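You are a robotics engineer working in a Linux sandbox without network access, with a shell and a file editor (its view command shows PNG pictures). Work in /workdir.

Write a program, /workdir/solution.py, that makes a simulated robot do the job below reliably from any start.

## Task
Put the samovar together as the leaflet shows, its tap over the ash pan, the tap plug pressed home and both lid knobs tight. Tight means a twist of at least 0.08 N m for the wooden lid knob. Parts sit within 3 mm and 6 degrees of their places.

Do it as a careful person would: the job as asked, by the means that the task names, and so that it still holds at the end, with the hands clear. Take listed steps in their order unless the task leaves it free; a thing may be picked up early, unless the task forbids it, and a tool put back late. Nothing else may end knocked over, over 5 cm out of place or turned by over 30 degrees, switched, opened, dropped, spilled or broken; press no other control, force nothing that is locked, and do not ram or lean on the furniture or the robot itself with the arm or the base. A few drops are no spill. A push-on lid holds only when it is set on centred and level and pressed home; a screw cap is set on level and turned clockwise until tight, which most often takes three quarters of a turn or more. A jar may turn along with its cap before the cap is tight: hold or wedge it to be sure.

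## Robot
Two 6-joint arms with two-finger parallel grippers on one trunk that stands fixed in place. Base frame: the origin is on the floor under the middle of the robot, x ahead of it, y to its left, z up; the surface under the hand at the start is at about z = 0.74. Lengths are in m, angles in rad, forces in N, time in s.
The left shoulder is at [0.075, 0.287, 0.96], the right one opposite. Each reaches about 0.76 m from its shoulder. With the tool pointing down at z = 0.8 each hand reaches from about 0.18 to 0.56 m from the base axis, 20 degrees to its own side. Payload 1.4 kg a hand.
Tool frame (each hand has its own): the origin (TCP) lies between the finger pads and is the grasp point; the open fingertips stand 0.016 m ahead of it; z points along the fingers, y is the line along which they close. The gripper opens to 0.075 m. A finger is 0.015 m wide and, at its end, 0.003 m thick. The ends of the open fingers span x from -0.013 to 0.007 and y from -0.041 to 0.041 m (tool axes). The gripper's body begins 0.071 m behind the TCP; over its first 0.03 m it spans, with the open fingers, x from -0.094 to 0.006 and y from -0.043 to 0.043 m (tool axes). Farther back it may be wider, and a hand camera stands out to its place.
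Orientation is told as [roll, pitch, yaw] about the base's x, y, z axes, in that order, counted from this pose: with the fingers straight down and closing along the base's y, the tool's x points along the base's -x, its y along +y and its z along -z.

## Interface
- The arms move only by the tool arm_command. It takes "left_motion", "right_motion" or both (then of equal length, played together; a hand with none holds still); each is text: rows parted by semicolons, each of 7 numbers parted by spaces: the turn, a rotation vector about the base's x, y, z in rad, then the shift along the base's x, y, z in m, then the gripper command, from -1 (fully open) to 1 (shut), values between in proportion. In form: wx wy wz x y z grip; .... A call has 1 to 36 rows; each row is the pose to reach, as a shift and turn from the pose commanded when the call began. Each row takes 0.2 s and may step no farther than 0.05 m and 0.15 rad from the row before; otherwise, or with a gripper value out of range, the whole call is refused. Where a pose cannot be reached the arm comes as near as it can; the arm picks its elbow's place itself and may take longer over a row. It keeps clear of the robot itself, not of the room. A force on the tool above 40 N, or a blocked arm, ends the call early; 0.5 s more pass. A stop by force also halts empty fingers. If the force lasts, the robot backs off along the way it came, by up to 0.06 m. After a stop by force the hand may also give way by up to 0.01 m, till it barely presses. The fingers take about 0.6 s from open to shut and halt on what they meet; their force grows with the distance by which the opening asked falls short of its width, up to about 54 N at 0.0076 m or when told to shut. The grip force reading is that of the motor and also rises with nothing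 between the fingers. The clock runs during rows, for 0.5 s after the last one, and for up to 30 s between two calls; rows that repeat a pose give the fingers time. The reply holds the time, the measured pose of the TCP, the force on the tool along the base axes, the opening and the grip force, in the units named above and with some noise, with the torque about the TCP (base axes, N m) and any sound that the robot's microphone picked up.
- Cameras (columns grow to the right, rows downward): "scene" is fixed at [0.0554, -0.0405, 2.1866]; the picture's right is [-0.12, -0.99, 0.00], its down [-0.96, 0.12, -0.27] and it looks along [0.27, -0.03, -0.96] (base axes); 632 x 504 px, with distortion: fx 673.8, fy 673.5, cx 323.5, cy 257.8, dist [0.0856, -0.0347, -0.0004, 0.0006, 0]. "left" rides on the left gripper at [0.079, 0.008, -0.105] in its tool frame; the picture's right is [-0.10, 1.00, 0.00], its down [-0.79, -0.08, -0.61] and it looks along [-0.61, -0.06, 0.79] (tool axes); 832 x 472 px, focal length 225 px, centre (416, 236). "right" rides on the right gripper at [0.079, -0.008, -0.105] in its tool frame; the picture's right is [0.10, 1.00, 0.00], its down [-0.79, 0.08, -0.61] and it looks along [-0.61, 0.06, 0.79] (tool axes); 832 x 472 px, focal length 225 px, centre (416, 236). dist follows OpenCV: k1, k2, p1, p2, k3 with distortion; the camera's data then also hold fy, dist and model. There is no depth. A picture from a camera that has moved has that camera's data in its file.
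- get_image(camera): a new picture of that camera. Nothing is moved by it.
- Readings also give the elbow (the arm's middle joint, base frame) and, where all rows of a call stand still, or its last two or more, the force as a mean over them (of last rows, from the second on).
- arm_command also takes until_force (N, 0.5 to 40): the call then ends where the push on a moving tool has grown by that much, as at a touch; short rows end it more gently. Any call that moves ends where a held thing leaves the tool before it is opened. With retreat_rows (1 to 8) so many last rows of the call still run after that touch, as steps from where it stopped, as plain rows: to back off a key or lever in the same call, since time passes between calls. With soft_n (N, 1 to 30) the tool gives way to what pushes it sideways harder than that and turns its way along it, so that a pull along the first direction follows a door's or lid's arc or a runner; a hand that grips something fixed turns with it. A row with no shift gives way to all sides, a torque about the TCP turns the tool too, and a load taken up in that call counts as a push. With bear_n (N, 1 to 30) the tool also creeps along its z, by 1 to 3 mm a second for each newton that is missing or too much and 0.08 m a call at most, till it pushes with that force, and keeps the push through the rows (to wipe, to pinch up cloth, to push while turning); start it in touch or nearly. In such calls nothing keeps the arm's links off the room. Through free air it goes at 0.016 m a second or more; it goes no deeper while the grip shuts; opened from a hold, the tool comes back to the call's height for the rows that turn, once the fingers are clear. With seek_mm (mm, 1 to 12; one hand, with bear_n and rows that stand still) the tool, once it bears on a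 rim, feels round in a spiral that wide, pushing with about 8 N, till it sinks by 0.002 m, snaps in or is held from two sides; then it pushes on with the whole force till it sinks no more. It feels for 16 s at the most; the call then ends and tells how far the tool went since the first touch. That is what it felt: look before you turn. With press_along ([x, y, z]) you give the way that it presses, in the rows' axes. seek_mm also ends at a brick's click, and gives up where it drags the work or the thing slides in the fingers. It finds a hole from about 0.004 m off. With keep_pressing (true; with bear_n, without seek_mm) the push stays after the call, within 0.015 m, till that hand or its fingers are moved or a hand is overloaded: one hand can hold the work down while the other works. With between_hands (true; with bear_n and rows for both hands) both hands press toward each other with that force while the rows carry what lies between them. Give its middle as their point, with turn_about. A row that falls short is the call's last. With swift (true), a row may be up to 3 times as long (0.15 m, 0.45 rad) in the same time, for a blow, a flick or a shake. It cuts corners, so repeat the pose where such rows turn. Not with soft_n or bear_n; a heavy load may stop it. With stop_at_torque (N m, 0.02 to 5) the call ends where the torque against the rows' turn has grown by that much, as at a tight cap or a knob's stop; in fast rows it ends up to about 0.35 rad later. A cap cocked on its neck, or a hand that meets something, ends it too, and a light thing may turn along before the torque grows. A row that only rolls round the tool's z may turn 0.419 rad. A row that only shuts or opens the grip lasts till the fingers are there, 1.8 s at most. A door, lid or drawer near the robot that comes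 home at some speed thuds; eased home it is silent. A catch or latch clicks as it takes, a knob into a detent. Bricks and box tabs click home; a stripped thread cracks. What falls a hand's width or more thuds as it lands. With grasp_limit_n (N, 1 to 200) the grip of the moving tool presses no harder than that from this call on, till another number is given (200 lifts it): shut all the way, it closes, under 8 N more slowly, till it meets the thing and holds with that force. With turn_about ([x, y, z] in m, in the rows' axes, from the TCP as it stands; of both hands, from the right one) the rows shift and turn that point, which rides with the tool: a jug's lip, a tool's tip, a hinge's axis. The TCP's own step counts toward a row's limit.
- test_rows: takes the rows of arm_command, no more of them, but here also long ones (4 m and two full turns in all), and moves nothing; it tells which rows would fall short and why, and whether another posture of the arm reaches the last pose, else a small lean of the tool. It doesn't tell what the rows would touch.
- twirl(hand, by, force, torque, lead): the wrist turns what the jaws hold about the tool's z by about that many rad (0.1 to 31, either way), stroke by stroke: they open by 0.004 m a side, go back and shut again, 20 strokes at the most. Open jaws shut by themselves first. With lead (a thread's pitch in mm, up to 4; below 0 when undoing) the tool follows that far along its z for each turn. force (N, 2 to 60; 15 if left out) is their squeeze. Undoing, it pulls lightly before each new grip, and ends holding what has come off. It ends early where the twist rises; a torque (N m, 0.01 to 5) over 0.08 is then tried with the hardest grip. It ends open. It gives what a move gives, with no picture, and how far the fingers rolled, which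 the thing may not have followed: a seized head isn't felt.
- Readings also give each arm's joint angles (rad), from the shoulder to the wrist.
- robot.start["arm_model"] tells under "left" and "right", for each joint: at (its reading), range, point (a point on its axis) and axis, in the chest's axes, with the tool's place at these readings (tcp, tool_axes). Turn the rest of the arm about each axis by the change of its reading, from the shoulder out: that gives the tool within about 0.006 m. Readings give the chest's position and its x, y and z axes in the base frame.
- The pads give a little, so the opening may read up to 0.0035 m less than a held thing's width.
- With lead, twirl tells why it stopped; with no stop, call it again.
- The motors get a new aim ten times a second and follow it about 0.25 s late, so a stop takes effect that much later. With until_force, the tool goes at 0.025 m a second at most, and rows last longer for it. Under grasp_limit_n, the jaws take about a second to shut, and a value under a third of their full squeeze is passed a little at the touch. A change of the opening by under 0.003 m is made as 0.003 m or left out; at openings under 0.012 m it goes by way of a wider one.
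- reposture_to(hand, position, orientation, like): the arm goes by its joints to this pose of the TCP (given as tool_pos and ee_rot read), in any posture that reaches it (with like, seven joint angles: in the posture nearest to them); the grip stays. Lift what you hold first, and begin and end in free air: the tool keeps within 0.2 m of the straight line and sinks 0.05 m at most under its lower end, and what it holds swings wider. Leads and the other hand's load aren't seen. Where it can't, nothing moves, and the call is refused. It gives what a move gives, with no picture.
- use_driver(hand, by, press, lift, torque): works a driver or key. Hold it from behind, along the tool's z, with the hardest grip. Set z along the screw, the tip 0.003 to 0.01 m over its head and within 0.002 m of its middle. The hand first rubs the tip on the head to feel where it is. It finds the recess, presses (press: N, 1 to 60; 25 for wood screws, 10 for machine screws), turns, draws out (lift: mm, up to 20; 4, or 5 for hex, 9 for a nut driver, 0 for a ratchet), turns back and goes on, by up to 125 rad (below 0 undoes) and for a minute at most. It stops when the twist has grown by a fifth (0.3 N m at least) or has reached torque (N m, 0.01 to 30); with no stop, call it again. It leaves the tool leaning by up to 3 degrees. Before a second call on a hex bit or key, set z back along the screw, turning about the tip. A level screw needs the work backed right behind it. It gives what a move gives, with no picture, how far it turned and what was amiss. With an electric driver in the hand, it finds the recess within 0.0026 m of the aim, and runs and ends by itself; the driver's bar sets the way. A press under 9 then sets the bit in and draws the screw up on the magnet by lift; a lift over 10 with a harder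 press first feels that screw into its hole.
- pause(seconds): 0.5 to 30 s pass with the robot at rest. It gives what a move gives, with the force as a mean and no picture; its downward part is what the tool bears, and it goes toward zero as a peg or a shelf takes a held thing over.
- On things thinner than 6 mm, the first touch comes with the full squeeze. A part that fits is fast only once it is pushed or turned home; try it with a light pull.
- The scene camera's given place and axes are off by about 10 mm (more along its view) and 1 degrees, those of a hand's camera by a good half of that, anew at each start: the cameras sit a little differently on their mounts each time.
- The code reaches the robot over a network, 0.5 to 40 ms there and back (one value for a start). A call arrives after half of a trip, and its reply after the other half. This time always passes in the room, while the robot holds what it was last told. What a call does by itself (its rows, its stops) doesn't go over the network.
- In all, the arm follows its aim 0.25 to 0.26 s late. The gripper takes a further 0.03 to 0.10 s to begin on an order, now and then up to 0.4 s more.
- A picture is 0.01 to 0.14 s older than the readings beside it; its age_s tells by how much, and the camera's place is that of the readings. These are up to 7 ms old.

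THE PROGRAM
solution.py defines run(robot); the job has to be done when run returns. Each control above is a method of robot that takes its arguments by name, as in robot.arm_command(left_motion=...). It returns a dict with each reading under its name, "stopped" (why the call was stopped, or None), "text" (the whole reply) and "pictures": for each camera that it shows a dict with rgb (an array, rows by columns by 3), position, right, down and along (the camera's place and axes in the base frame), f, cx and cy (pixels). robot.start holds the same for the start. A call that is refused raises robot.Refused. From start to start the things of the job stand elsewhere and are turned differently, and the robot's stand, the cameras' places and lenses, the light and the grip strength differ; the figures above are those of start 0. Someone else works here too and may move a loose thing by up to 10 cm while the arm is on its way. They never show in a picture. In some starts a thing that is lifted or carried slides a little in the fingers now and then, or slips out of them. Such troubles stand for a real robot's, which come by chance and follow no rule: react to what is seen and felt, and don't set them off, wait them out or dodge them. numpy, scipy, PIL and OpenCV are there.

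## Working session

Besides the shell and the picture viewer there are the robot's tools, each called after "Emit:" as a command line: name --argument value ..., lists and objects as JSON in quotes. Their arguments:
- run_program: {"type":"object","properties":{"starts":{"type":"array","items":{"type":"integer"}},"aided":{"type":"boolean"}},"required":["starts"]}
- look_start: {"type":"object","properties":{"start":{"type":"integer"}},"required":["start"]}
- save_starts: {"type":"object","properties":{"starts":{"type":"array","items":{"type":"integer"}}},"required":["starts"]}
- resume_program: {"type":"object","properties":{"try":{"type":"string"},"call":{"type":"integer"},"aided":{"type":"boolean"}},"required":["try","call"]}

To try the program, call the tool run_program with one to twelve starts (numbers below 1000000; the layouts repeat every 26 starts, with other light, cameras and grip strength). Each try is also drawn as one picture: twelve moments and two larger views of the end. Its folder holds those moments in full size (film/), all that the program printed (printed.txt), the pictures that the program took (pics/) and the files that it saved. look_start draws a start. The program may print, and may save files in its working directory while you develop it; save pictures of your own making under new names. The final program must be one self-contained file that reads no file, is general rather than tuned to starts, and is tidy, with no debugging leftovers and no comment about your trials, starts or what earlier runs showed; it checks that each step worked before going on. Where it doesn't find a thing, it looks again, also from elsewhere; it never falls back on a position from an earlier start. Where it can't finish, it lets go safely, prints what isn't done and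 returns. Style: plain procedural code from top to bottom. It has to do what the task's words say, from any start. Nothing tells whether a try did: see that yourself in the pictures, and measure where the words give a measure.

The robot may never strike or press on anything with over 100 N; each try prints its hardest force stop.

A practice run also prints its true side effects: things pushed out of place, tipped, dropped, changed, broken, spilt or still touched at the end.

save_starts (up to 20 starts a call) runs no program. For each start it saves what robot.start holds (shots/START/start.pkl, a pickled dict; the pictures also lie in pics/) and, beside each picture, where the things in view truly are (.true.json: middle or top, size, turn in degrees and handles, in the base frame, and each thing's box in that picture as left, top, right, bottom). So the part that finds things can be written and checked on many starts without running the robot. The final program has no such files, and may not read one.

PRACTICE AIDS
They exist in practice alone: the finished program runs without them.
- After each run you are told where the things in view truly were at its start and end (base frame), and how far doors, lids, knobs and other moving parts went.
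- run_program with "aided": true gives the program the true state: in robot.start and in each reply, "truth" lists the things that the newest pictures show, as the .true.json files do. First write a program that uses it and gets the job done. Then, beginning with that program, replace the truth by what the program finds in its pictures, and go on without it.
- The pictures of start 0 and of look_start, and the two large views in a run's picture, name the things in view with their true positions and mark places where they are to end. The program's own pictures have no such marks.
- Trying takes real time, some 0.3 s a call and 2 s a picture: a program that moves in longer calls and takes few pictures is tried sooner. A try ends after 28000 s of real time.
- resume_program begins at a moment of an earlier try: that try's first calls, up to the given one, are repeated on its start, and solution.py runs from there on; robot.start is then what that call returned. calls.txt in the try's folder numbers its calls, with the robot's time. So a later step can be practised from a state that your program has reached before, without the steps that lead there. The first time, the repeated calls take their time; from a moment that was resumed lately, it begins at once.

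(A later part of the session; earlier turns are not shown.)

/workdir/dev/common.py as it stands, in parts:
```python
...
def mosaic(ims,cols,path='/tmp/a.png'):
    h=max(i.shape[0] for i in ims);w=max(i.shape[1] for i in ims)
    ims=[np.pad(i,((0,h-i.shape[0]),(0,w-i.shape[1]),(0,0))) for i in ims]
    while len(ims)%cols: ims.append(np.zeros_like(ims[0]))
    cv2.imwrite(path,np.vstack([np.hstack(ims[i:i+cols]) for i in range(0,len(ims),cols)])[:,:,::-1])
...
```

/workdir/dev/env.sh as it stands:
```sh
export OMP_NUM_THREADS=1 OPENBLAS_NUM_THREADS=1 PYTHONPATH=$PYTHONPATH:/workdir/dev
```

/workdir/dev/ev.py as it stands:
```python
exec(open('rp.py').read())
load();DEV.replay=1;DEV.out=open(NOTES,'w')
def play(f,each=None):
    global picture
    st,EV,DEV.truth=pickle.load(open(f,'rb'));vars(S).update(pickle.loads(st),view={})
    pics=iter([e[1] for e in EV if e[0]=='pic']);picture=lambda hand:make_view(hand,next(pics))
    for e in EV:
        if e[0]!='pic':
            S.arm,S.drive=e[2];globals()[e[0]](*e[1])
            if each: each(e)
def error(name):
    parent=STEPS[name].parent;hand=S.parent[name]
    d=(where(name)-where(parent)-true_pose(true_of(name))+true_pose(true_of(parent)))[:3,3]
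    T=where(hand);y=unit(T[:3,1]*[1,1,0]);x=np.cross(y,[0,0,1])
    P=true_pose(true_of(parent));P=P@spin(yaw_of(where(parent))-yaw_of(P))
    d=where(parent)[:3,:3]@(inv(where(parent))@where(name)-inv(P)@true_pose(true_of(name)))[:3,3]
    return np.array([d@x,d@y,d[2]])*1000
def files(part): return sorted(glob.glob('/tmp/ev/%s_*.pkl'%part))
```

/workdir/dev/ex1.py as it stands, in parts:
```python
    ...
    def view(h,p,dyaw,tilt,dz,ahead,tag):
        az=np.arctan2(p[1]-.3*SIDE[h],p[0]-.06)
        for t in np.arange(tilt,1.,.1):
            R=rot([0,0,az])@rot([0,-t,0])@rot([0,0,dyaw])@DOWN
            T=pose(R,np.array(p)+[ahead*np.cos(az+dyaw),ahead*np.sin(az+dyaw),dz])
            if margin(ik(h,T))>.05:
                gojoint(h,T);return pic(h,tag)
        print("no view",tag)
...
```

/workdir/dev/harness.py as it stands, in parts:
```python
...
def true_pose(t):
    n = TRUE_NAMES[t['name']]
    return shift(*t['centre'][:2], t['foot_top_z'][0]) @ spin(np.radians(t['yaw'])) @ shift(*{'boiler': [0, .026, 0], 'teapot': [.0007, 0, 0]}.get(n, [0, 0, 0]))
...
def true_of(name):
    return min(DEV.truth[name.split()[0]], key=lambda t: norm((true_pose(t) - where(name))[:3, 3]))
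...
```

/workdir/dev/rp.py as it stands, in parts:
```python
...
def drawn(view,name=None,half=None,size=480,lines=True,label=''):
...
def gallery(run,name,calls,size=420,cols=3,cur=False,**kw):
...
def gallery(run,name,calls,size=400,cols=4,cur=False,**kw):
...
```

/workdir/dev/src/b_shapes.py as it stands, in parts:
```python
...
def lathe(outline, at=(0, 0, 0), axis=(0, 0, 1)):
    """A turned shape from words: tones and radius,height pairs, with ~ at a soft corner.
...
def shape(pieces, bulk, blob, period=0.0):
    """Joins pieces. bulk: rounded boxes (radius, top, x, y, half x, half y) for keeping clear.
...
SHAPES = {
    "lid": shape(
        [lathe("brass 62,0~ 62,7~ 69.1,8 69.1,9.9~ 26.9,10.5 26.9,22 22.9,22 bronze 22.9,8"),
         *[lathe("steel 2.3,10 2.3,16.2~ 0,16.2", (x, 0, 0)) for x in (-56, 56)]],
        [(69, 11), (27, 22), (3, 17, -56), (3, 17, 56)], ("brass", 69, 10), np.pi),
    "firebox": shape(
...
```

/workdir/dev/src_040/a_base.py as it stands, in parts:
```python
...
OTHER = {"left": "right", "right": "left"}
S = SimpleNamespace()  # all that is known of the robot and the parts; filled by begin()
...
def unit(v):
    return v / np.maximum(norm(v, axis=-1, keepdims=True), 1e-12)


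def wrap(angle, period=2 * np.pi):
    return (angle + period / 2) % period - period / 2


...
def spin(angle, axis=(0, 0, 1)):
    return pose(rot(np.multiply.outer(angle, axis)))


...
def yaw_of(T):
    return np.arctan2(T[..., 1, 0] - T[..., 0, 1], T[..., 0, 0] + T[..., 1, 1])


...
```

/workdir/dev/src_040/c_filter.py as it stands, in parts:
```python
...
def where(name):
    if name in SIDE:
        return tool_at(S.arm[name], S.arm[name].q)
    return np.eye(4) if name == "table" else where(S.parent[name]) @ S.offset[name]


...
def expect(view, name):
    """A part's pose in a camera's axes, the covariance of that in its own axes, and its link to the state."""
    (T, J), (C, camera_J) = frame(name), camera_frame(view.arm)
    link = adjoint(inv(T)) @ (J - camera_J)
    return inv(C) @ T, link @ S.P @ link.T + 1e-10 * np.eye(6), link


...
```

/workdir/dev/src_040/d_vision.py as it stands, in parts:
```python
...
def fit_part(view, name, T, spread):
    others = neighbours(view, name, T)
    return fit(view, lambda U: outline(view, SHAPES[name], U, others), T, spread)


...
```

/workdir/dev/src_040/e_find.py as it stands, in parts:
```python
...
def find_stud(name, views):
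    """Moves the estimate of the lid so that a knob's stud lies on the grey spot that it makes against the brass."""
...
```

```bash
cd /workdir/dev; . env.sh; for f in ../runs/040*/notes.txt; do grep -a -E ' (versus knob|entered)' $f | grep -a -B1 ' entered' | grep -a -A1 'versus knob' | grep -v '^--' | paste - - | sed -E 's/yaw [-0-9]+ tilt [0-9]+//; s/versus//' | cut -c1-150 | sed "s/^/${f:17:2} /"; done; python - <<'EOF'
exec(open('rp.py').read())
gallery('040_83','knob 1',[317,320,325,336],size=400,cols=4,half=45)
EOF
```

```text
71 411 701  knob 1 true [56.0 0.0 20.0]  mine [-56.7 -0.1 20.8] [-0.5 0.8 -150.5]	412 703 entered [0.0 -0.1 3.5]
71 550 1022  knob 2 true [-55.0 0.0 23.0]  mine [55.2 0.6 22.8] [-0.3 1.2 -135.1]	551 1024 entered [0.6 0.3 3.0]
71 648 1268  knob 2 true [-56.0 1.0 10.0]  mine [55.7 -0.5 10.1] [-0.0 0.0 0.0]	678 1312 entered [1.0 -0.3 14.8]
71 723 1376  knob 2 true [-56.0 1.0 10.0]  mine [55.8 -0.3 10.2] [-0.1 0.0 0.0]	752 1422 entered [-0.7 0.1 25.8]
72 347 533  knob 1 true [56.0 0.0 20.0]  mine [-56.3 -0.4 20.7] [-0.7 0.5 -120.8]	348 535 entered [0.5 0.5 4.3]
72 493 887  knob 2 true [-56.0 -0.0 21.0]  mine [55.9 0.0 22.6] [1.2 0.3 60.5]	494 890 entered [-0.3 -0.5 5.5]
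72 588 1133  knob 2 true [-56.0 0.0 10.0]  mine [55.8 -0.7 10.2] [0.0 -0.0 -0.0]	611 1170 entered [0.1 -0.4 16.3]
72 665 1240  knob 2 true [-56.0 0.0 10.0]  mine [55.9 -0.7 10.3] [-0.0 0.0 -0.0]	700 1294 entered [-0.0 -1.2 26.6]
74 329 529  knob 1 true [56.0 1.0 21.0]  mine [-56.0 0.6 21.6] [1.2 0.1 104.2]	330 531 entered [0.2 -0.4 6.0]
74 467 854  knob 2 true [-56.0 0.0 20.0]  mine [55.9 0.5 20.7] [1.6 -1.0 149.8]	468 857 entered [-0.3 -0.5 3.8]
74 563 1099  knob 2 true [-56.1 -0.1 10.0]  mine [56.0 0.3 10.1] [-0.0 0.0 -0.0]	602 1161 entered [0.2 -0.2 17.8]
74 655 1231  knob 2 true [-56.1 -0.1 10.0]  mine [55.9 0.1 10.3] [-0.0 0.1 -0.0]	709 1304 entered [-1.7 -1.1 26.5]
75 338 538  knob 1 true [-56.1 -1.0 20.0]  mine [-55.9 -0.3 21.0] [0.3 0.5 -89.2]	339 540 entered [-1.0 0.2 5.6]
75 478 865  knob 2 true [56.0 1.0 19.0]  mine [55.8 0.3 19.9] [1.2 -0.9 165.1]	479 867 entered [-0.3 -0.2 3.6]
75 577 1106  knob 2 true [55.1 -0.2 10.0]  mine [55.9 -0.2 10.1] [-0.0 0.0 0.0]	603 1146 entered [-0.1 0.5 16.3]
75 646 1204  knob 2 true [55.1 -0.2 10.0]  mine [56.0 -0.3 10.2] [-0.1 -0.0 0.0]	672 1244 entered [1.2 -0.4 25.2]
76 364 566  knob 1 true [-56.0 -0.0 21.0]  mine [-56.0 0.3 20.9] [0.6 0.0 133.5]	365 568 entered [-0.5 0.2 3.1]
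76 503 890  knob 2 true [56.0 0.0 21.0]  mine [56.3 0.4 22.0] [-0.3 1.1 -104.9]	504 892 entered [0.1 0.6 3.8]
76 602 1141  knob 2 true [56.0 -0.0 10.0]  mine [55.6 -0.3 10.1] [-0.0 -0.0 0.0]	632 1182 entered [-0.4 -0.0 15.9]
76 698 1280  knob 2 true [56.0 -0.0 10.0]  mine [55.8 -0.5 10.2] [-0.1 -0.0 0.0]	732 1331 entered [-0.4 -0.1 26.2]
77 388 604  knob 1 true [-56.0 -0.0 21.0]  mine [-55.8 -0.2 21.6] [1.0 0.6 133.9]	389 606 entered [-0.2 -0.2 6.1]
77 515 890  knob 2 true [57.0 1.0 20.0]  mine [56.2 0.8 20.9] [-1.3 1.2 -165.8]	516 892 entered [-1.0 -0.3 3.7]
77 630 1174  knob 2 true [56.0 -1.0 10.0]  mine [55.8 -0.0 10.2] [0.0 0.0 -0.0]	661 1223 entered [-0.5 -0.1 14.6]
77 706 1292  knob 2 true [56.0 -1.0 10.0]  mine [55.9 -0.1 10.3] [-0.0 0.0 -0.0]	744 1348 entered [1.7 0.8 22.5]
78 376 597  knob 1 true [-56.8 -0.6 20.0]  mine [-56.8 -0.4 21.0] [-0.9 0.1 -118.5]	377 599 entered [-0.4 -0.4 2.2]
78 531 928  knob 2 true [55.6 -1.2 19.0]  mine [55.5 -1.2 20.4] [-0.4 0.9 149.9]	532 930 entered [-0.8 0.2 4.4]
78 633 1179  knob 2 true [56.1 -0.1 10.0]  mine [56.2 -0.3 10.1] [-0.0 -0.0 0.0]	657 1220 entered [-0.0 -0.6 16.7]
78 731 1321  knob 2 true [56.1 -0.1 10.0]  mine [56.0 -0.3 10.1] [0.0 0.0 0.0]	774 1381 entered [-0.5 -1.5 26.6]
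79 372 603  knob 1 true [-55.1 0.2 20.0]  mine [-55.7 0.5 20.4] [0.4 -0.1 29.8]	373 605 entered [1.1 0.0 3.5]
79 522 948  knob 2 true [56.3 -0.5 20.0]  mine [55.7 0.1 20.7] [0.9 -0.6 119.6]	523 950 entered [-0.4 0.3 3.7]
79 619 1189  knob 2 true [56.0 -0.5 10.0]  mine [55.9 0.1 10.1] [-0.0 0.0 0.0]	652 1239 entered [0.2 -0.3 16.4]
79 712 1326  knob 2 true [56.0 -0.5 10.0]  mine [55.9 -0.2 10.2] [0.0 0.0 0.0]	738 1367 entered [1.0 -1.3 26.7]
80 412 640  knob 1 true [-55.6 -0.7 21.0]  mine [-55.9 -0.6 22.1] [-1.6 -0.7 -150.6]	413 642 entered [-0.2 0.4 4.2]
80 755 1289  knob 2 true [57.3 0.8 21.0]  mine [56.3 0.6 21.7] [-0.1 1.1 -60.6]	756 1291 entered [-0.6 0.5 5.6]
80 871 1570  knob 2 true [55.9 0.1 10.0]  mine [56.1 -0.4 10.1] [-0.0 -0.0 0.0]	904 1624 entered [-0.6 0.3 15.3]
80 951 1691  knob 2 true [55.9 0.1 10.0]  mine [56.0 -0.3 10.1] [-0.0 -0.0 0.0]	975 1733 entered [1.0 0.3 25.6]
81 355 548  knob 1 true [-56.0 -1.0 22.0]  mine [-56.5 0.8 23.2] [-1.1 1.0 -137.1]	356 550 entered [-0.1 -0.7 3.1]
81 479 849  knob 2 true [57.0 0.0 21.0]  mine [56.3 0.6 21.5] [1.1 -0.4 61.1]	480 852 entered [0.7 -0.3 3.1]
81 592 1125  knob 2 true [56.0 -1.0 10.0]  mine [55.9 0.6 10.1] [-0.0 0.0 -0.0]	613 1163 entered [-0.1 1.5 14.3]
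81 661 1232  knob 2 true [56.0 -1.0 10.0]  mine [55.9 0.3 10.2] [-0.1 0.0 -0.0]	688 1277 entered [-0.9 2.2 26.0]
82 412 649  knob 1 true [56.5 -0.3 21.0]  mine [-56.7 -0.0 21.2] [0.3 0.5 75.5]	413 650 entered [0.1 -0.1 3.6]
82 768 1297  knob 2 true [-56.5 -0.7 21.0]  mine [55.3 0.3 22.1] [-1.1 0.6 -119.7]	769 1300 entered [-0.2 -0.2 4.7]
82 887 1585  knob 2 true [-55.8 0.5 10.0]  mine [55.9 -0.0 10.2] [0.0 -0.0 -0.0]	913 1629 entered [0.2 0.6 15.9]
82 961 1698  knob 2 true [-55.8 0.5 10.0]  mine [55.9 -0.2 10.2] [-0.0 0.0 -0.0]	987 1744 entered [0.4 -0.6 25.9]
83 320 509  knob 1 true [55.6 -1.7 22.0]  mine [-55.8 0.1 22.3] [-0.2 0.9 -149.1]	321 511 entered [-0.3 -0.2 5.9]
83 336 522  knob 1 true [54.9 -3.0 21.0]  mine [-56.5 1.0 21.6] [-1.0 0.5 -149.2]	337 524 entered [-0.7 -1.5 6.8]
83 352 536  knob 1 true [55.2 -3.9 20.0]  mine [-56.4 2.0 20.5] [-0.1 1.0 -150.5]	353 538 entered [-2.0 -2.3 6.5]
83 365 546  knob 1 true [56.3 -0.5 21.0]  mine [-56.4 -2.1 20.9] [-0.4 -0.1 -150.9]	366 548 entered [1.3 1.6 3.8]
83 541 914  knob 2 true [-55.8 -0.5 20.0]  mine [56.1 0.3 20.8] [1.1 -0.5 149.5]	542 916 entered [-0.4 0.1 4.3]
83 707 1297  knob 2 true [-55.8 -0.5 10.0]  mine [56.1 -0.4 10.1] [-0.0 -0.0 0.0]	733 1342 entered [-0.4 -0.7 15.1]
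83 792 1420  knob 2 true [-55.8 -0.5 10.0]  mine [56.0 -0.6 10.2] [-0.0 0.0 0.0]	821 1471 entered [1.1 -4.2 29.3]
```

View /tmp/a.png

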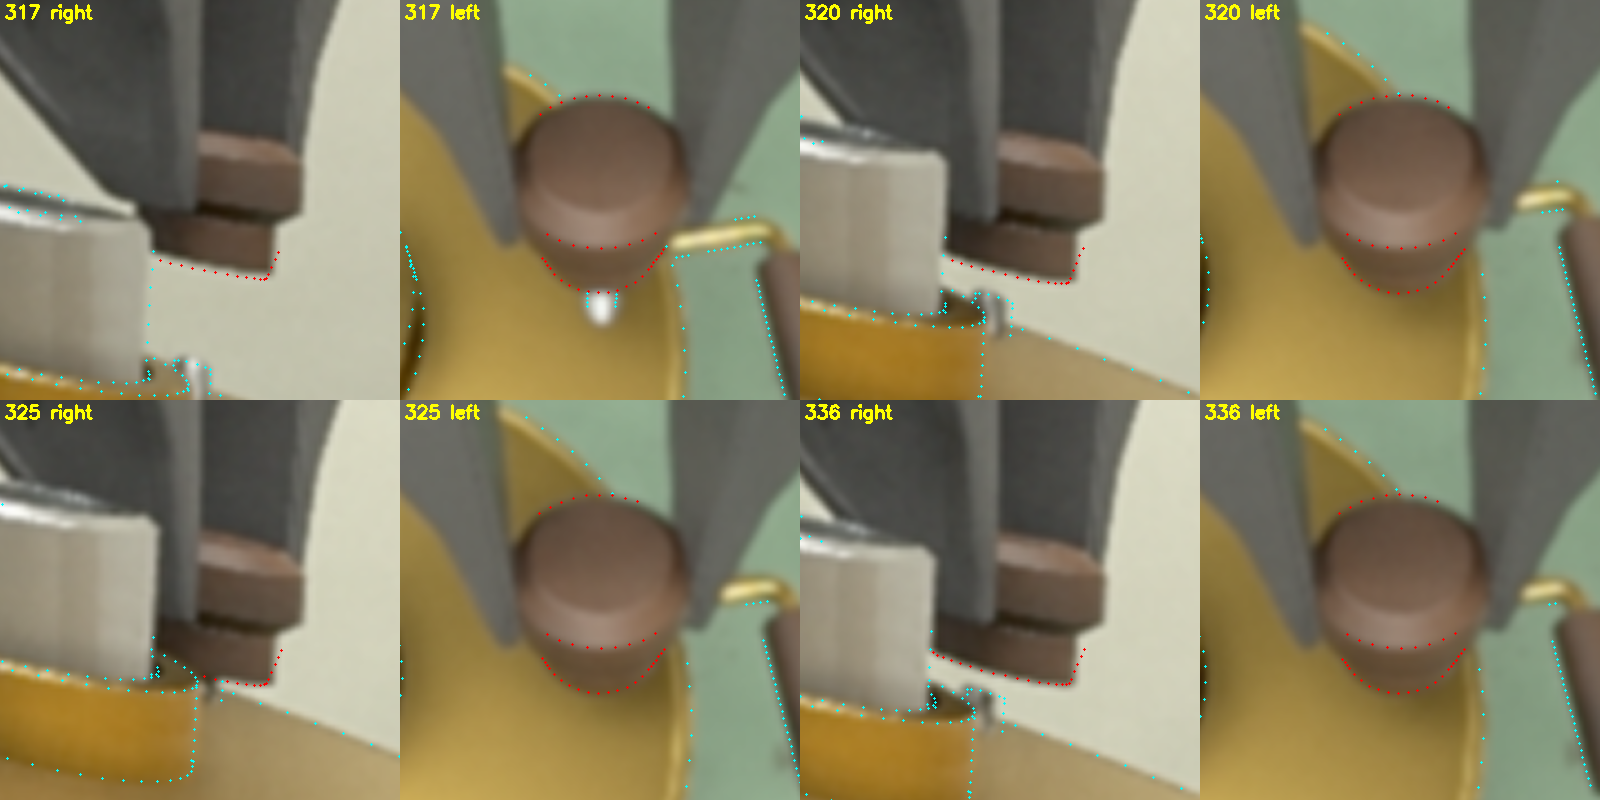

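```bash
cd /workdir/dev; . env.sh; python evdump.py "knob 1" 036 037 040 | wc -w; python evdump.py "knob 2" 036 037 040 | wc -w; cat > /tmp/k5.py <<'EOF'
exec(open('ev.py').read())
def playk(f):
    name=f[8:14];own=[]
    def each(e):
        if e[0]=='check_hold' and len(e[1])>1:
            own.append(S.view[e[1][0]]);find_stud(name,[own[0],S.view[e[1][1]]])
    play(f,each);return name
def kerr(name):
    P=true_pose(true_of('lid'));P=P@spin(np.pi*(abs(wrap(yaw_of(P)-yaw_of(where('lid'))))>1.57))
    d=where('lid')[:3,:3]@(inv(where('lid'))@where(name)-inv(P)@true_pose(true_of(name)))[:3,3]
    T=where(S.parent[name]);y=unit(T[:3,1]*[1,1,0]);x=np.cross(y,[0,0,1]);return np.array([d@x,d@y,d[2]])*1000
EOF
cat > /tmp/k6.py <<'EOF'
exec(open('/tmp/k5.py').read())
ims=[]
for f in files('knob ?')[::6][:12]:
    name=playk(f);v=S.view[OTHER[S.parent[name]]]
    ims.append(drawn(v,name,size=400,label=f[-12:-4],half=40))
mosaic(ims,4)
EOF
python /tmp/k6.py
```

```text
33
32
```

View /tmp/a.png

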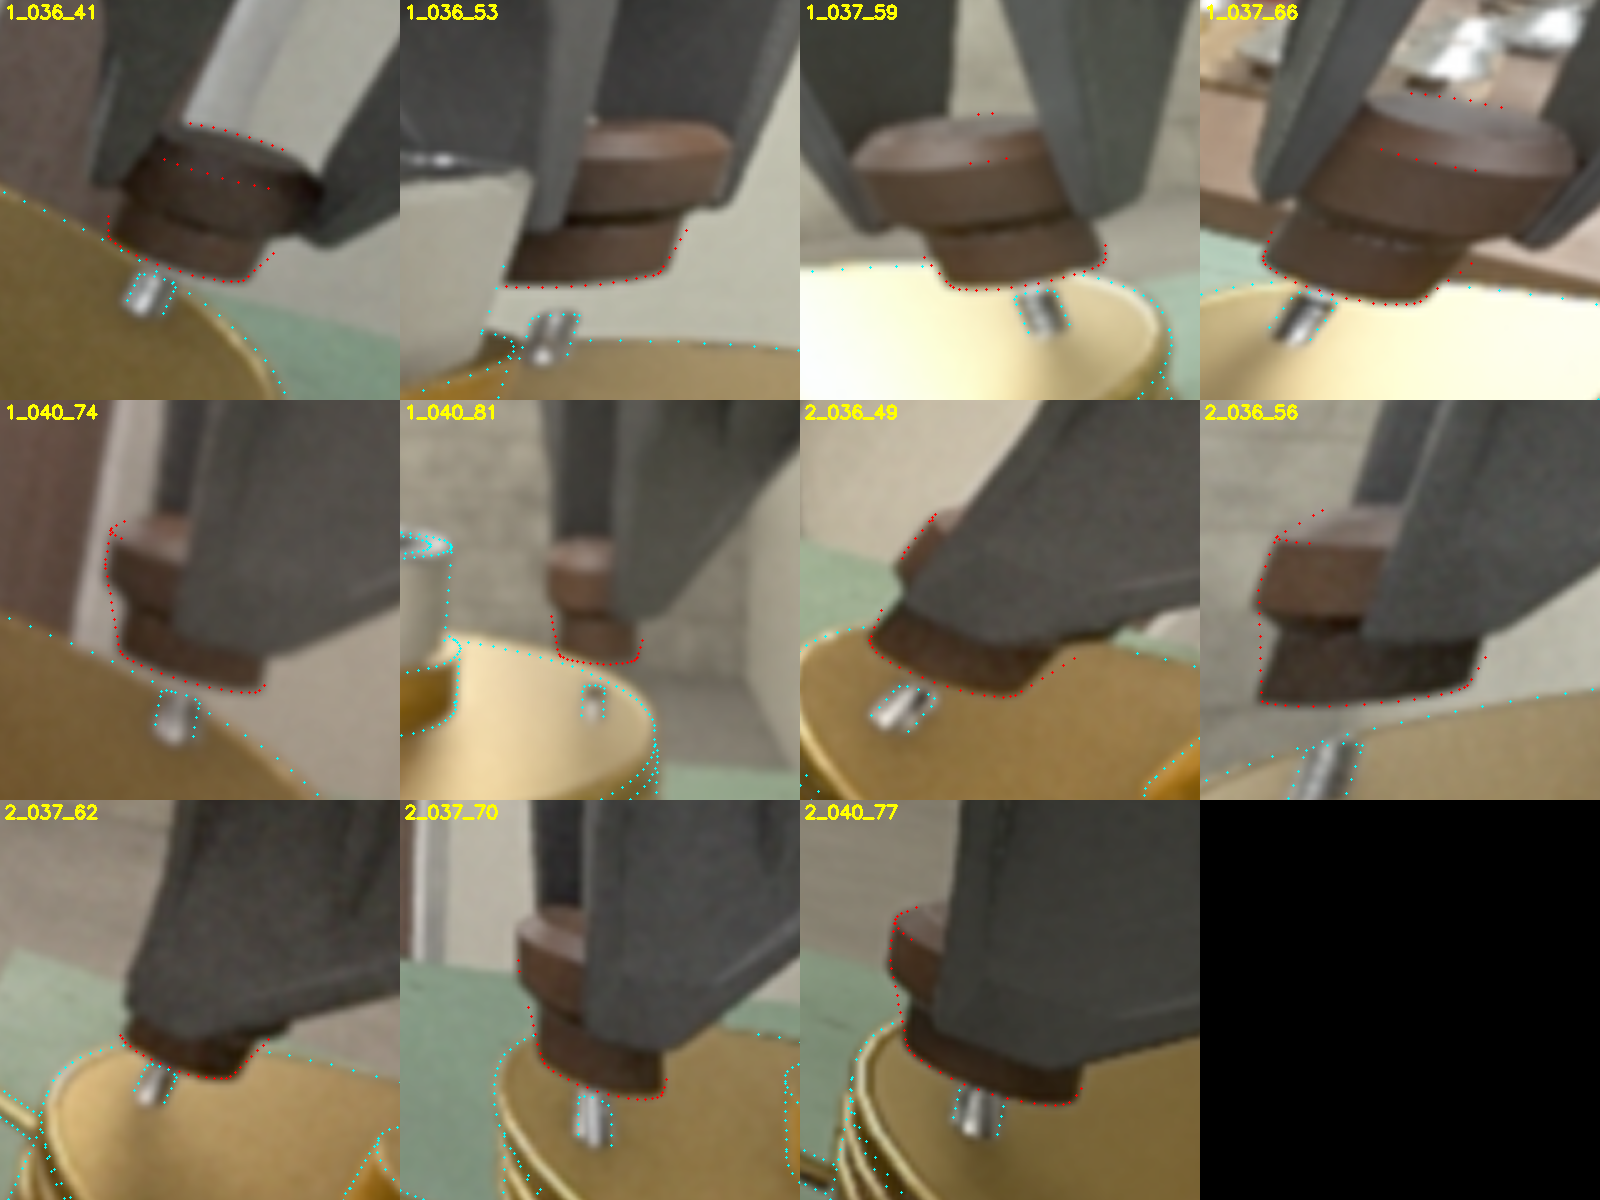

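```bash
cd /workdir/dev; . env.sh; cat > /tmp/k7.py <<'EOF'
exec(open('/tmp/k5.py').read())
for o in sys.argv[1:]:
    SHAPES['knob 1']=SHAPES['knob 2']=shape([lathe(o)], [(12, 22)], ("brown", 13, 15));E=[];Sc=[];O=[]
    fs=files('knob ?');fs=[f for f in fs if '_040' in f or '_037' in f]
    for f in fs:
        name=playk(f);hand=S.parent[name];E.append(kerr(name));O.append((S.offset[name]@S.drive[hand].way.T)[:3,3]*1000)
        Sc.append([(fit_part(S.view[h],name,*expect(S.view[h],name)[:2]) or SimpleNamespace(score=np.nan)).score for h in (hand,OTHER[hand])])
    E=np.array(E);n=norm(E[:,:2],axis=1);print(o,'\n err',E.mean(0).round(2).tolist(),E.std(0).round(2).tolist(),'max',[(fs[i][-12:-4],round(float(n[i]),1)) for i in np.argsort(n)[-3:]],'off',np.mean(O,0),np.nanmean(Sc,0).round(3).tolist(),flush=True)
EOF
time python /tmp/k7.py "brown 0,0 8.5,0 11.9,13.3~ 11.9,19 9.2,22~ 0,22" "brown 0,0 8.8,0 8.8,8.5~ 11.9,11.5~ 11.9,19 9.2,22~ 0,22" "brown 0,0 8.9,0 8.6,8.5~ 11.9,11.5~ 11.9,18.7 8.8,21.7~ 0,21.7" "brown 0,0.3 9,0.3 9,8.5~ 12,11.5~ 12,19 9,22~ 0,22"
```

```text
brown 0,0 8.5,0 11.9,13.3~ 11.9,19 9.2,22~ 0,22 
 err [0.25, 0.03, 0.74] [0.68, 0.59, 0.48] max [('1_037_59', 1.7), ('1_037_67', 1.8), ('1_040_81', 1.9)] off [-0.0 -0.0 -0.7] [0.625, 0.622]
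brown 0,0 8.8,0 8.8,8.5~ 11.9,11.5~ 11.9,19 9.2,22~ 0,22 
 err [0.28, 0.02, 0.79] [0.61, 0.59, 0.49] max [('1_040_74', 1.7), ('1_037_67', 1.8), ('1_040_81', 1.9)] off [-0.1 -0.0 -0.8] [0.578, 0.661]
brown 0,0 8.9,0 8.6,8.5~ 11.9,11.5~ 11.9,18.7 8.8,21.7~ 0,21.7 
 err [0.31, 0.0, 0.86] [0.62, 0.58, 0.47] max [('1_037_64', 1.7), ('1_037_67', 1.8), ('1_040_81', 1.9)] off [-0.1 -0.0 -0.9] [0.578, 0.66]
brown 0,0.3 9,0.3 9,8.5~ 12,11.5~ 12,19 9,22~ 0,22 
 err [0.36, 0.01, 0.59] [0.64, 0.61, 0.48] max [('1_040_83', 1.8), ('1_040_81', 2.0), ('1_037_59', 2.1)] off [-0.2 -0.0 -0.6] [0.577, 0.66]
real	5m8.995s
user	5m6.194s
sys	0m1.749s
```

```bash
cd /workdir/dev; . env.sh; python build.py; cat src/a_base.py | head -60; cat src/h_plan.py
```

```text
2319 lines
"""Puts the samovar together, guided by the two hand cameras.

Outline models of the parts are fitted to the pictures. A Kalman filter turns these
fits into the places of the parts and the errors of the arms' readings. Moves are
planned in joint space and lead each joint by its friction.
"""
import re
from itertools import product
from types import SimpleNamespace

import cv2
import numpy as np
from numpy.linalg import inv, norm
from scipy.spatial import ConvexHull
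from scipy.spatial.transform import Rotation

TABLE = 0.74
TIPPED = 0.5
SIDE = {"left": 1, "right": -1}
OTHER = {"left": "right", "right": "left"}
S = SimpleNamespace()  # all that is known of the robot and the parts; filled by begin()


class Trouble(Exception):
    """A step did not work out."""


# ---------------------------------------------------------------- poses

def unit(v):
    return v / np.maximum(norm(v, axis=-1, keepdims=True), 1e-12)


def wrap(angle, period=2 * np.pi):
    return (angle + period / 2) % period - period / 2


def rot(v):
    v = np.array(v, float)
    return Rotation.from_rotvec(v.reshape(-1, 3)).as_matrix().reshape(*v.shape, 3)


def rvec(R):
    return Rotation.from_matrix(R[..., :3, :3]).as_rotvec()


def pose(R, p=(0, 0, 0)):
    T = np.zeros(np.broadcast_shapes(np.shape(R)[:-2], np.shape(p)[:-1]) + (4, 4))
    T[..., :3, :3], T[..., :3, 3], T[..., 3, 3] = R, p, 1
    return T


def shift(x=0.0, y=0.0, z=0.0):
    return pose(np.eye(3), np.stack(np.broadcast_arrays(x, y, z), -1))


def spin(angle, axis=(0, 0, 1)):
    return pose(rot(np.multiply.outer(angle, axis)))


# ---------------------------------------------------------------- choosing grasps and places

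def grasps(width, low, top, slants, headings=range(0, 360, 15), y=0, around=0):
    """Ways to hold a part (mm, degrees): across this width, with the fingertips past the height top down to low."""
    ways = []
    for heading, slant in np.radians(list(product(headings, slants))):
        point = np.array([0, y, low + 6 * (np.cos(slant) + np.copysign(np.sin(slant), np.cos(slant)))]) / 1000
        T = spin(np.radians(around)) @ shift(*point) @ spin(heading) @ spin(-slant, (0, 1, 0)) @ DOWN @ inv(PADS)
        ways.append(SimpleNamespace(T=T, point=point, width=width / 1000, low=low / 1000, top=top / 1000,
                                    slant=slant, heading=heading, flat=len(headings) == 2))
    return ways


def part(parent, seat, depth, mass, ways, mouth=(0, 0, 0)):
    """A step: what a part goes on, where (mm), how deep it goes in, its mass, its grasps and its point that enters first."""
    return SimpleNamespace(parent=parent, seat=shift(*np.array(seat) / 1000), depth=depth / 1000, mass=mass,
                           ways=ways, mouth=shift(*np.array(mouth) / 1000))


SLANTS = (-38, -20, 0, 12, 24, 34, 43, 48)
STEPS = {
    "firebox": part("table", (0, 0, 0), 0, 1.1, grasps(68.4, 45.5, 56, (0, 12, 24, 34, 43, 50, 56))),
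    "pan": part("firebox", (0, -22.8, 14.3), 98, 0.08,
                grasps(17, 6, 24, (25, 34, 43), (90, 270), -55) + grasps(61.4, 4, 24, (0, 15, 30, 42), (90, 270), 2), (0, 60, 10)),
    "grate": part("firebox", (0, 0, 44), 12, 0.06, grasps(11.6, 8, 21, SLANTS)),
    "boiler": part("firebox", (0, 0, 44), 12, 0.68,
                   grasps(44, 146, 172, (0, 12, 24, 34, 44, 54, 62, 70)) + grasps(44, 156, 172, (0, 15, 30))),
    "plug": part("boiler", (0, -93.8, 48), 19.4, 0.02, grasps(5.5, 34, 50, (0, 10, 20, 30, 40, 48), (0, 180))),
    "lid": part("boiler", (0, 0, 129), 35, 0.15, grasps(55, 11.5, 22, (0, 12, 24, 34, 42, 48)), (0, 0, 8)),
    "knob 1": part("lid", (-56, 0, 10), 6.2, 0.01, grasps(23.8, 9, 22, SLANTS)),
    "knob 2": part("lid", (56, 0, 10), 6.2, 0.01, grasps(23.8, 9, 22, SLANTS)),
    "crown": part("boiler", (0, 0, 151), 21, 0.05, grasps(60, 22, 38, SLANTS)),
    "teapot": part("crown", (0, 0, 28), 10, 0.15, grasps(53.6, 67, 77, (10, 20, 28, 35, 42, 50))),
    "strainer": part("teapot", (0, 0, 47), 30, 0.02, grasps(55.2, 27, 33, (-38, -20, 10, 20, 28, 35, 42, 48))),
    "cap": part("teapot", (0, 0, 73), 7, 0.03, grasps(13.3, 17, 29, (-38, -20, 10, 20, 28, 35, 42, 48)))}
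RIM_GRASPS = [way for around in (0, -12, 12, -24, 24) for way in grasps(3.5, 118, 135, (0, 12, 24, 34), (0, 180), 66.2, around)]
KNOBS = ("knob 1", "knob 2")
# Where a fallen part can be held: the width, how far along it the fingertips go, and the least and most slant.
ENDS = {"grate": [(56, 9, 95, 265)], "plug": [(26, 30, -85, 85), (5.5, 32, -85, 85)], "cap": [(53.2, 14.5, 95, 265)],
        "crown": [(60, 23, -85, 85), (50.8, 17, 105, 265)], "strainer": [(55.2, 25.5, -85, 85), (43, 17, 105, 265)],
        "teapot": [(53.6, 67, -50, 90), (48, 7.5, 130, 270)], **dict.fromkeys(KNOBS, [(23.8, 9, -85, 85), (23.8, 20, 95, 265)])}
TURNABLE = ("boiler", "lid", "teapot")
FREE_TURN = 23.2  # so far a knob turns well before it meets the lid
RISE = 0.035


def seat_of(name):
    if name == "firebox":
        return S.site
    parent = STEPS[name].parent
    return (where(parent) if parent in S.done else seat_of(parent)) @ STEPS[name].seat


def is_on(name):
    return name in STEPS and S.parent.get(name) == STEPS[name].parent != "table"


def way_out(name, distance):
    """The shift, in a part's own axes, that draws it out of its seat."""
    return shift(y=-distance) if name == "pan" else shift(z=distance)


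def awkwardness(q):
    cost = (0.8 * q[..., 4] ** 2 + 0.08 * q[..., 5] ** 2 + 2 * np.exp(-leeway(q) / 0.1)
            + 6 * np.minimum(q[..., 2] + 0.5, 0) ** 2)
    return np.where((leeway(q) > 0.06) & (q[..., 2] > -1.08), cost, np.inf)


def reach_costs(hand, name, T, away=shift(z=RISE)):
    """The cost of each grasp of a part that is at T and goes on by away. A heavy part must not bend the arm too far."""
    ways = STEPS[name].ways
    tools = np.array([T, T @ away])[..., None, :, :] @ np.array([way.T for way in ways])
    slants, lows = np.array([(way.slant, way.low - ways[0].low) for way in ways]).T
    reach = norm(tools[0, ..., :2, 3] - [0.06, 0.3 * SIDE[hand]], axis=-1)
    bend = STEPS[name].mass * (0.33 * reach ** 2 + 0.08 * np.sin(slants) ** 2)
    return awkwardness(joints_for(hand, tools)).max(0) + np.maximum(0.7 * slants, -3 * slants) + 30 * lows + 50 * np.maximum(bend - 0.125, 0)


def over_knob(hand, places, turns, lift=0.0):
    """Postures with the hand upright over a knob, turned clockwise by so much. Lifted far out, it leans to spare the wrist."""
    outward = places[..., :2] - [0.06, 0.3 * SIDE[hand]]
    lean = np.clip(200 * (norm(outward, axis=-1) - 0.38), 0, 6) * lift
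    level = pose(rot(lean[..., None] * (unit(outward) @ [[0, -1, 0], [1, 0, 0]])), places)
    return joints_for(hand, shift(z=0.018 + lift) @ level @ spin(-turns) @ DOWN @ inv(PADS))


def fitting_cost(hand, name, T):
    """The cost of a seat at T: the arm should swing the pan straight in, and the wrist a knob through its middle."""
    if name == "pan":
        outward = (T @ shift(y=-0.04))[:2, 3] - [0.06, 0.3 * SIDE[hand]]
        return 3 / max(abs(unit(outward) @ T[:2, 0]), 0.05) - 3
    if name in KNOBS:
        q = over_knob(hand, T[:3, 3], np.arange(0, 2 * np.pi, 0.1), 0.021)
        return 3 * np.abs(q[leeway(q) > 0.07, 5]).min(initial=9)
    return 0


def grasp_costs(hand, name, T, seated=False):
    """The same, with a dear price on grasps that come close to other things."""
    step = STEPS[name]
    away = way_out(name, step.depth + 0.015) if seated else shift(z=RISE)
    costs = reach_costs(hand, name, T, away)
    if seated:
        costs[[way.slant < 0 for way in step.ways]] = np.inf
    if seated and name in ("plug", *KNOBS):
        costs += [5 * way.slant if way.slant < (0.4 if name == "plug" else 0.1) else np.inf for way in step.ways]
    if seated and name == "pan":
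        costs[[way.heading > np.pi for way in step.ways]] = np.inf
    before = S.parent[name], S.offset[name]
    S.parent[name], S.offset[name] = "table", T
    for width in {way.width for way in step.ways}:
        some = [i for i, way in enumerate(step.ways) if way.width == width and costs[i] < np.inf]
        for U in (T, T @ away) if some else ():
            q = joints_for(hand, U @ np.array([step.ways[i].T for i in some]))
            gap = clearance(hand, q, min(width + (0.002 if seated else 0.022), OPEN), [name, "table", "block", *[step.parent] * seated], parked(OTHER[hand]))
            costs[some] += np.where(gap > 0.0045, np.exp(-gap / 0.006), np.inf)
            costs[some] += 20 * np.maximum(0.04 - shelf_gap(*arm_balls(hand, q, width, (15, -60))), 0)
    S.parent[name], S.offset[name] = before
    return costs + (fitting_cost(hand, name, T) if seated else 0)


def alike(name):
    """The turns that leave a part looking the same."""
    return np.arange(0, 2 * np.pi - 0.01, SHAPES[name].period or np.pi / 12)


def turned_costs(name, costs):
    """The costs of each grasp when the part is turned by each of these turns."""
    count = len(alike(name))
    return np.array([np.roll(costs, -k * costs.shape[-1] // count, -1) for k in range(count)])


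def best_grasp(name, here, there):
    """Cost, hand, grasp and added turn of the best way to take a part from one place to another."""
    total = np.array([here[hand] + turned_costs(name, there[hand]) for hand in SIDE])
    hand, turn, way = np.unravel_index(total.argmin(), total.shape)
    return total.min(), list(SIDE)[hand], STEPS[name].ways[way], spin(alike(name)[turn])


def both_costs(name, T, seated=False):
    return {hand: grasp_costs(hand, name, T, seated) for hand in SIDE}


def site_gap(site, points, with_pan):
    """How far points are from the room that the samovar takes, and the run of its pan."""
    p = apply(inv(site), points)[..., :2]
    run = norm(np.maximum(np.abs(p - [0, -0.11]) - [0.04, 0.11], 0), axis=-1)
    return np.minimum(norm(p, axis=-1) - 0.095, run if with_pan else np.inf).min(-1)


def free_spots(name):
    """Poses on the table where a part can be put down, and a cost for being hemmed in there."""
    x, y = np.mgrid[0.27:0.52:0.04, -0.42:0.5:0.04].reshape(2, -1, 1)
    spots = (shift(x, y, TABLE) @ spin(np.arange(0, SHAPES[name].period or 0.1, np.pi / 6))).reshape(-1, 4, 4)
    points = apply(spots, SHAPES[name].points * [1, 1, 0] + [0, 0, 0.002])
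    gap = room_around(points, np.zeros(1), [other for other in S.parent if not rides_on(other, name)])
    gap = np.min([gap, points[..., 0].min(-1) - S.edge, 0.62 - points[..., 0].max(-1)], 0)  # the leaflet stands behind
    if name != "firebox":
        gap = np.minimum(gap, site_gap(S.site, points, "pan" not in S.done) - 0.02)
    return spots[gap > 0.018], np.exp(-gap[gap > 0.018] / 0.02)


def lay_costs(hand, name, hold):
    """Poses on the table, as upright as this hold allows, in which a part can be let go. Gives them, costs and postures.

    What cannot stand up yet has to lie handy for a grasp that leans toward its top. The plug can only lie flat.
    """
    leans = np.radians(np.arange(-175, 180, 5))
    poses = grounded(name, spin(leans, unit(hold[:3, 1] * [1, 1, 0])))
    tips = np.vstack([finger_section(1, 0, z) for z in (15.5, 1.1, -70)])
    gaps = np.minimum(apply(poses @ hold, tips)[..., 2].min(1) + 0.001,
                      (apply(poses @ hold, HAND_BALLS[:, :3])[..., 2] - HAND_BALLS[:, 3]).min(1))
    prices = 4 * np.abs(np.abs(leans) - np.pi / 2 * (name == "plug")) + 3000 * np.maximum(-gaps, 0)
    spots, costs = free_spots(name)
    spots = (spots[:, None] @ spin(alike(name))).reshape(-1, 4, 4) @ poses[prices.argmin()]
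    q = joints_for(hand, spots @ hold)
    costs = 3 * np.repeat(costs, len(alike(name))) + 2 * (spots[:, 0, 3] < max(S.edge + 0.07, 0.3))
    if tilt_of(poses[prices.argmin()]) > TIPPED:
        toward_top = shift(spots[:, 0, 3], spots[:, 1, 3], TABLE) @ spin(np.arctan2(spots[:, 1, 2], spots[:, 0, 2]))
        tools = toward_top @ shift(0.04, 0, 0.03) @ spin(0.65, (0, 1, 0)) @ spin([[0], [np.pi]]) @ DOWN
        room = room_around(apply(tools, HAND_BALLS[:, :3]), HAND_BALLS[:, 3], [other for other in S.parent if other != name])
        again = np.min([awkwardness(joints_for(each, tools)) for each in SIDE], 0) + 100 * (0.05 - room)
        costs = costs + np.minimum(again.min(0), 8)
    return spots, costs + prices.min() + awkwardness(q), q


def righting_grasps(name):
    """Ways to hold a fallen part with the jaws level and the fingertips clear of the table."""
    T, ways = where(name), []
    headings = np.degrees(np.arctan2(T[2, 1], T[2, 0])) + np.arange(0, 360, 180 if tilt_of(T) < 2.9 else 30)
    for width, low, least, most in [ENDS[name][int(abs(T[2, 0]) > 0.7)]] if name == "plug" else ENDS[name]:
        for way in grasps(width, low, low, range(least, most + 1, 10), headings):
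            tip = apply(T @ way.T, finger_section(1, 0, 15.5))[:, 2].min()
            way.low, way.top, way.flat = max(tip, TABLE + 0.0005), apply(T, SHAPES[name].points)[:, 2].max(), False
            way.T = inv(T) @ shift(z=way.low - tip) @ T @ way.T
            ways += [way] * int(way.low - tip < 0.006)
    return ways


def plan_righting(name):
    """Hand and grasp with which a fallen part gets most nearly upright, and its seat if it is the plug and gets there."""
    ways, options = righting_grasps(name), []
    for hand in SIDE:
        tools = where(name) @ np.array([way.T for way in ways])
        q = joints_for(hand, shift(z=[[0], [0.015], [0.05]]) @ tools)
        for way, postures in zip(ways, np.swapaxes(q, 0, 1)):
            cost = awkwardness(postures).max() + sum(3 * np.exp(-norm(way.T - failed.T) ** 2 / 0.1) for _, failed in S.failed)
            opening, by_foot = min(way.width + 0.022, OPEN), way.slant > 1.6
            if cost < np.inf and clearance(hand, postures, opening, [name, "table", "block"], parked(OTHER[hand]),
                                           by_foot and name).min() > 0.0045:
                options.append((cost + lay_costs(hand, name, way.T)[1].min(initial=np.inf), hand, way, None))
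                for seat in seat_of(name) @ spin(alike(name)) if name == "plug" else ():
                    there = joints_for(hand, shift(z=[0, 0.04]) @ seat @ way.T)
                    if clearance(hand, there, opening, [name, "boiler"], parked(OTHER[hand])).min() > 0.007:
                        options.append((cost + awkwardness(there).max() - 8, hand, way, seat))
    cost, hand, way, seat = min(options, key=lambda option: option[0], default=[np.inf] * 4)
    if cost == np.inf:
        make_room(name)
    note("righting", name, cost, hand, way.width * 1000, np.degrees(way.slant), "hand tilt", 180 - np.degrees(tilt_of(where(name) @ way.T)), np.degrees(joints_for(hand, where(name) @ way.T)).round(), seat is not None)  # DEV
    return hand, way, seat


def plan(name, aside):
    """Hand, grasp and place for a part's next move, and whether that is its seat or a spot on the way."""
    here = both_costs(name, squared(where(name)))
    for hand, failed in S.failed:
        here[hand] += [3 * np.exp(-norm(way.T - failed.T) ** 2 / 0.1) for way in STEPS[name].ways]
    there = S.seat_costs[name] if aside else both_costs(name, seat_of(name), name != "firebox")
    cost, hand, way, turn = best_grasp(name, here, there)
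    least, best = np.inf if aside else cost - 2, (hand, way, seat_of(name) @ turn, True)
    if least > 2 and name != "plug":
        spots, costs = free_spots(name)
        reach = {hand: turned_costs(name, reach_costs(hand, name, spots)).min(0) for hand in SIDE}
        bounds = costs + sum(np.min([(reach[hand] + end[hand]).min(1) for hand in SIDE], 0) for end in (here, there))
        for i in np.argsort(bounds)[:40]:
            if bounds[i] + 0.8 < least:
                between = both_costs(name, spots[i])
                cost, hand, way, turn = best_grasp(name, here, between)
                cost += costs[i] + best_grasp(name, between, there)[0]
                if cost < least:
                    least, best = cost, (hand, way, spots[i] @ turn, False)
    note("plan", name, least, best[0], np.degrees(best[1].slant), best[3], best[2][:2, 3] * 100, np.degrees(joints_for(best[0], where(name) @ best[1].T)).round(), np.degrees(joints_for(best[0], best[2] @ best[1].T)).round())  # DEV
    if least == np.inf:
        make_room(name)
    return best


def loose_parts():
    return [name for name in STEPS if S.parent.get(name) == "table" and name != "firebox"]


def on_site(site):
    return [name for name in [*loose_parts(), "block"]
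            if name in S.parent and site_gap(site, apply(where(name), SHAPES[name].points), True) < 0.012]


def carry_cost(here, there):
    """A rough cost of a step from each hand's costs at both ends, with a price on passing the part over."""
    return min(99, *[here[a].min() + there[b].min() + 1.5 * (a != b) for a, b in product(SIDE, SIDE)])


def rehearse(site, here):
    """Goes through the job in thought. Gives its cost at this site and the parts that would be in the way."""
    cost, blocking = 0, on_site(site)
    before = dict(S.parent), dict(S.offset)
    S.site = site
    for name in STEPS:
        near = name not in ["firebox", *blocking] and norm((where(name) - site)[:2, 3]) < 0.26
        taking = both_costs(name, squared(where(name))) if near else here[name]
        blocking += [name] * int(near and min(costs.min() for costs in taking.values()) > 1.8)
        S.parent[name], S.offset[name] = "table", seat_of(name)
        S.seat_costs[name] = both_costs(name, where(name), name != "firebox")
        cost += carry_cost(here[name], S.seat_costs[name])
        if name == "plug":
            cost += min(best_grasp(name, taking, S.seat_costs[name])[0], 50)
    S.parent, S.offset = before
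    return cost + sum(50 if name in ("block", "plug") else 1 for name in blocking), blocking


def choose_site():
    """Picks the place, within easy reach of both hands, where the samovar is to stand. Gives what is in the way."""
    sites = [shift(max(S.edge + 0.073, 0.28) + x, y, TABLE) @ spin(np.radians(turn))
             for x, y, turn in product((0, .013, .025, .045, .07), np.arange(-.14, .17, .02), (150, 165, 180, 195))]
    sites = [site for site in sites
             if (site @ shift(y=-0.19))[0, 3] > 0.275 and apply(site, SHAPES["firebox"].edges[:, :3])[:, 0].min() > S.edge + 0.011]
    here = {name: {hand: reach_costs(hand, name, squared(where(name))) for hand in SIDE} for name in STEPS}
    guesses = []
    for S.site in sites:
        guesses.append(sum(50 if name == "block" else 1 for name in on_site(S.site)))
        for name in STEPS:
            there = {hand: reach_costs(hand, name, seat_of(name)) + fitting_cost(hand, name, seat_of(name)) for hand in SIDE}
            guesses[-1] += carry_cost(here[name], there)
    costs = np.full(len(sites), np.inf)
    for rank, i in enumerate(np.argsort(guesses)[:120]):
        if guesses[i] + min(0.3 * rank, 8) < costs.min():
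            costs[i] = rehearse(sites[i], here)[0]
    cost, blocking = rehearse(sites[costs.argmin()], here)
    note("site", S.site[:2, 3] * 100, np.degrees(yaw_of(S.site)), cost, blocking)  # DEV
    return blocking
```

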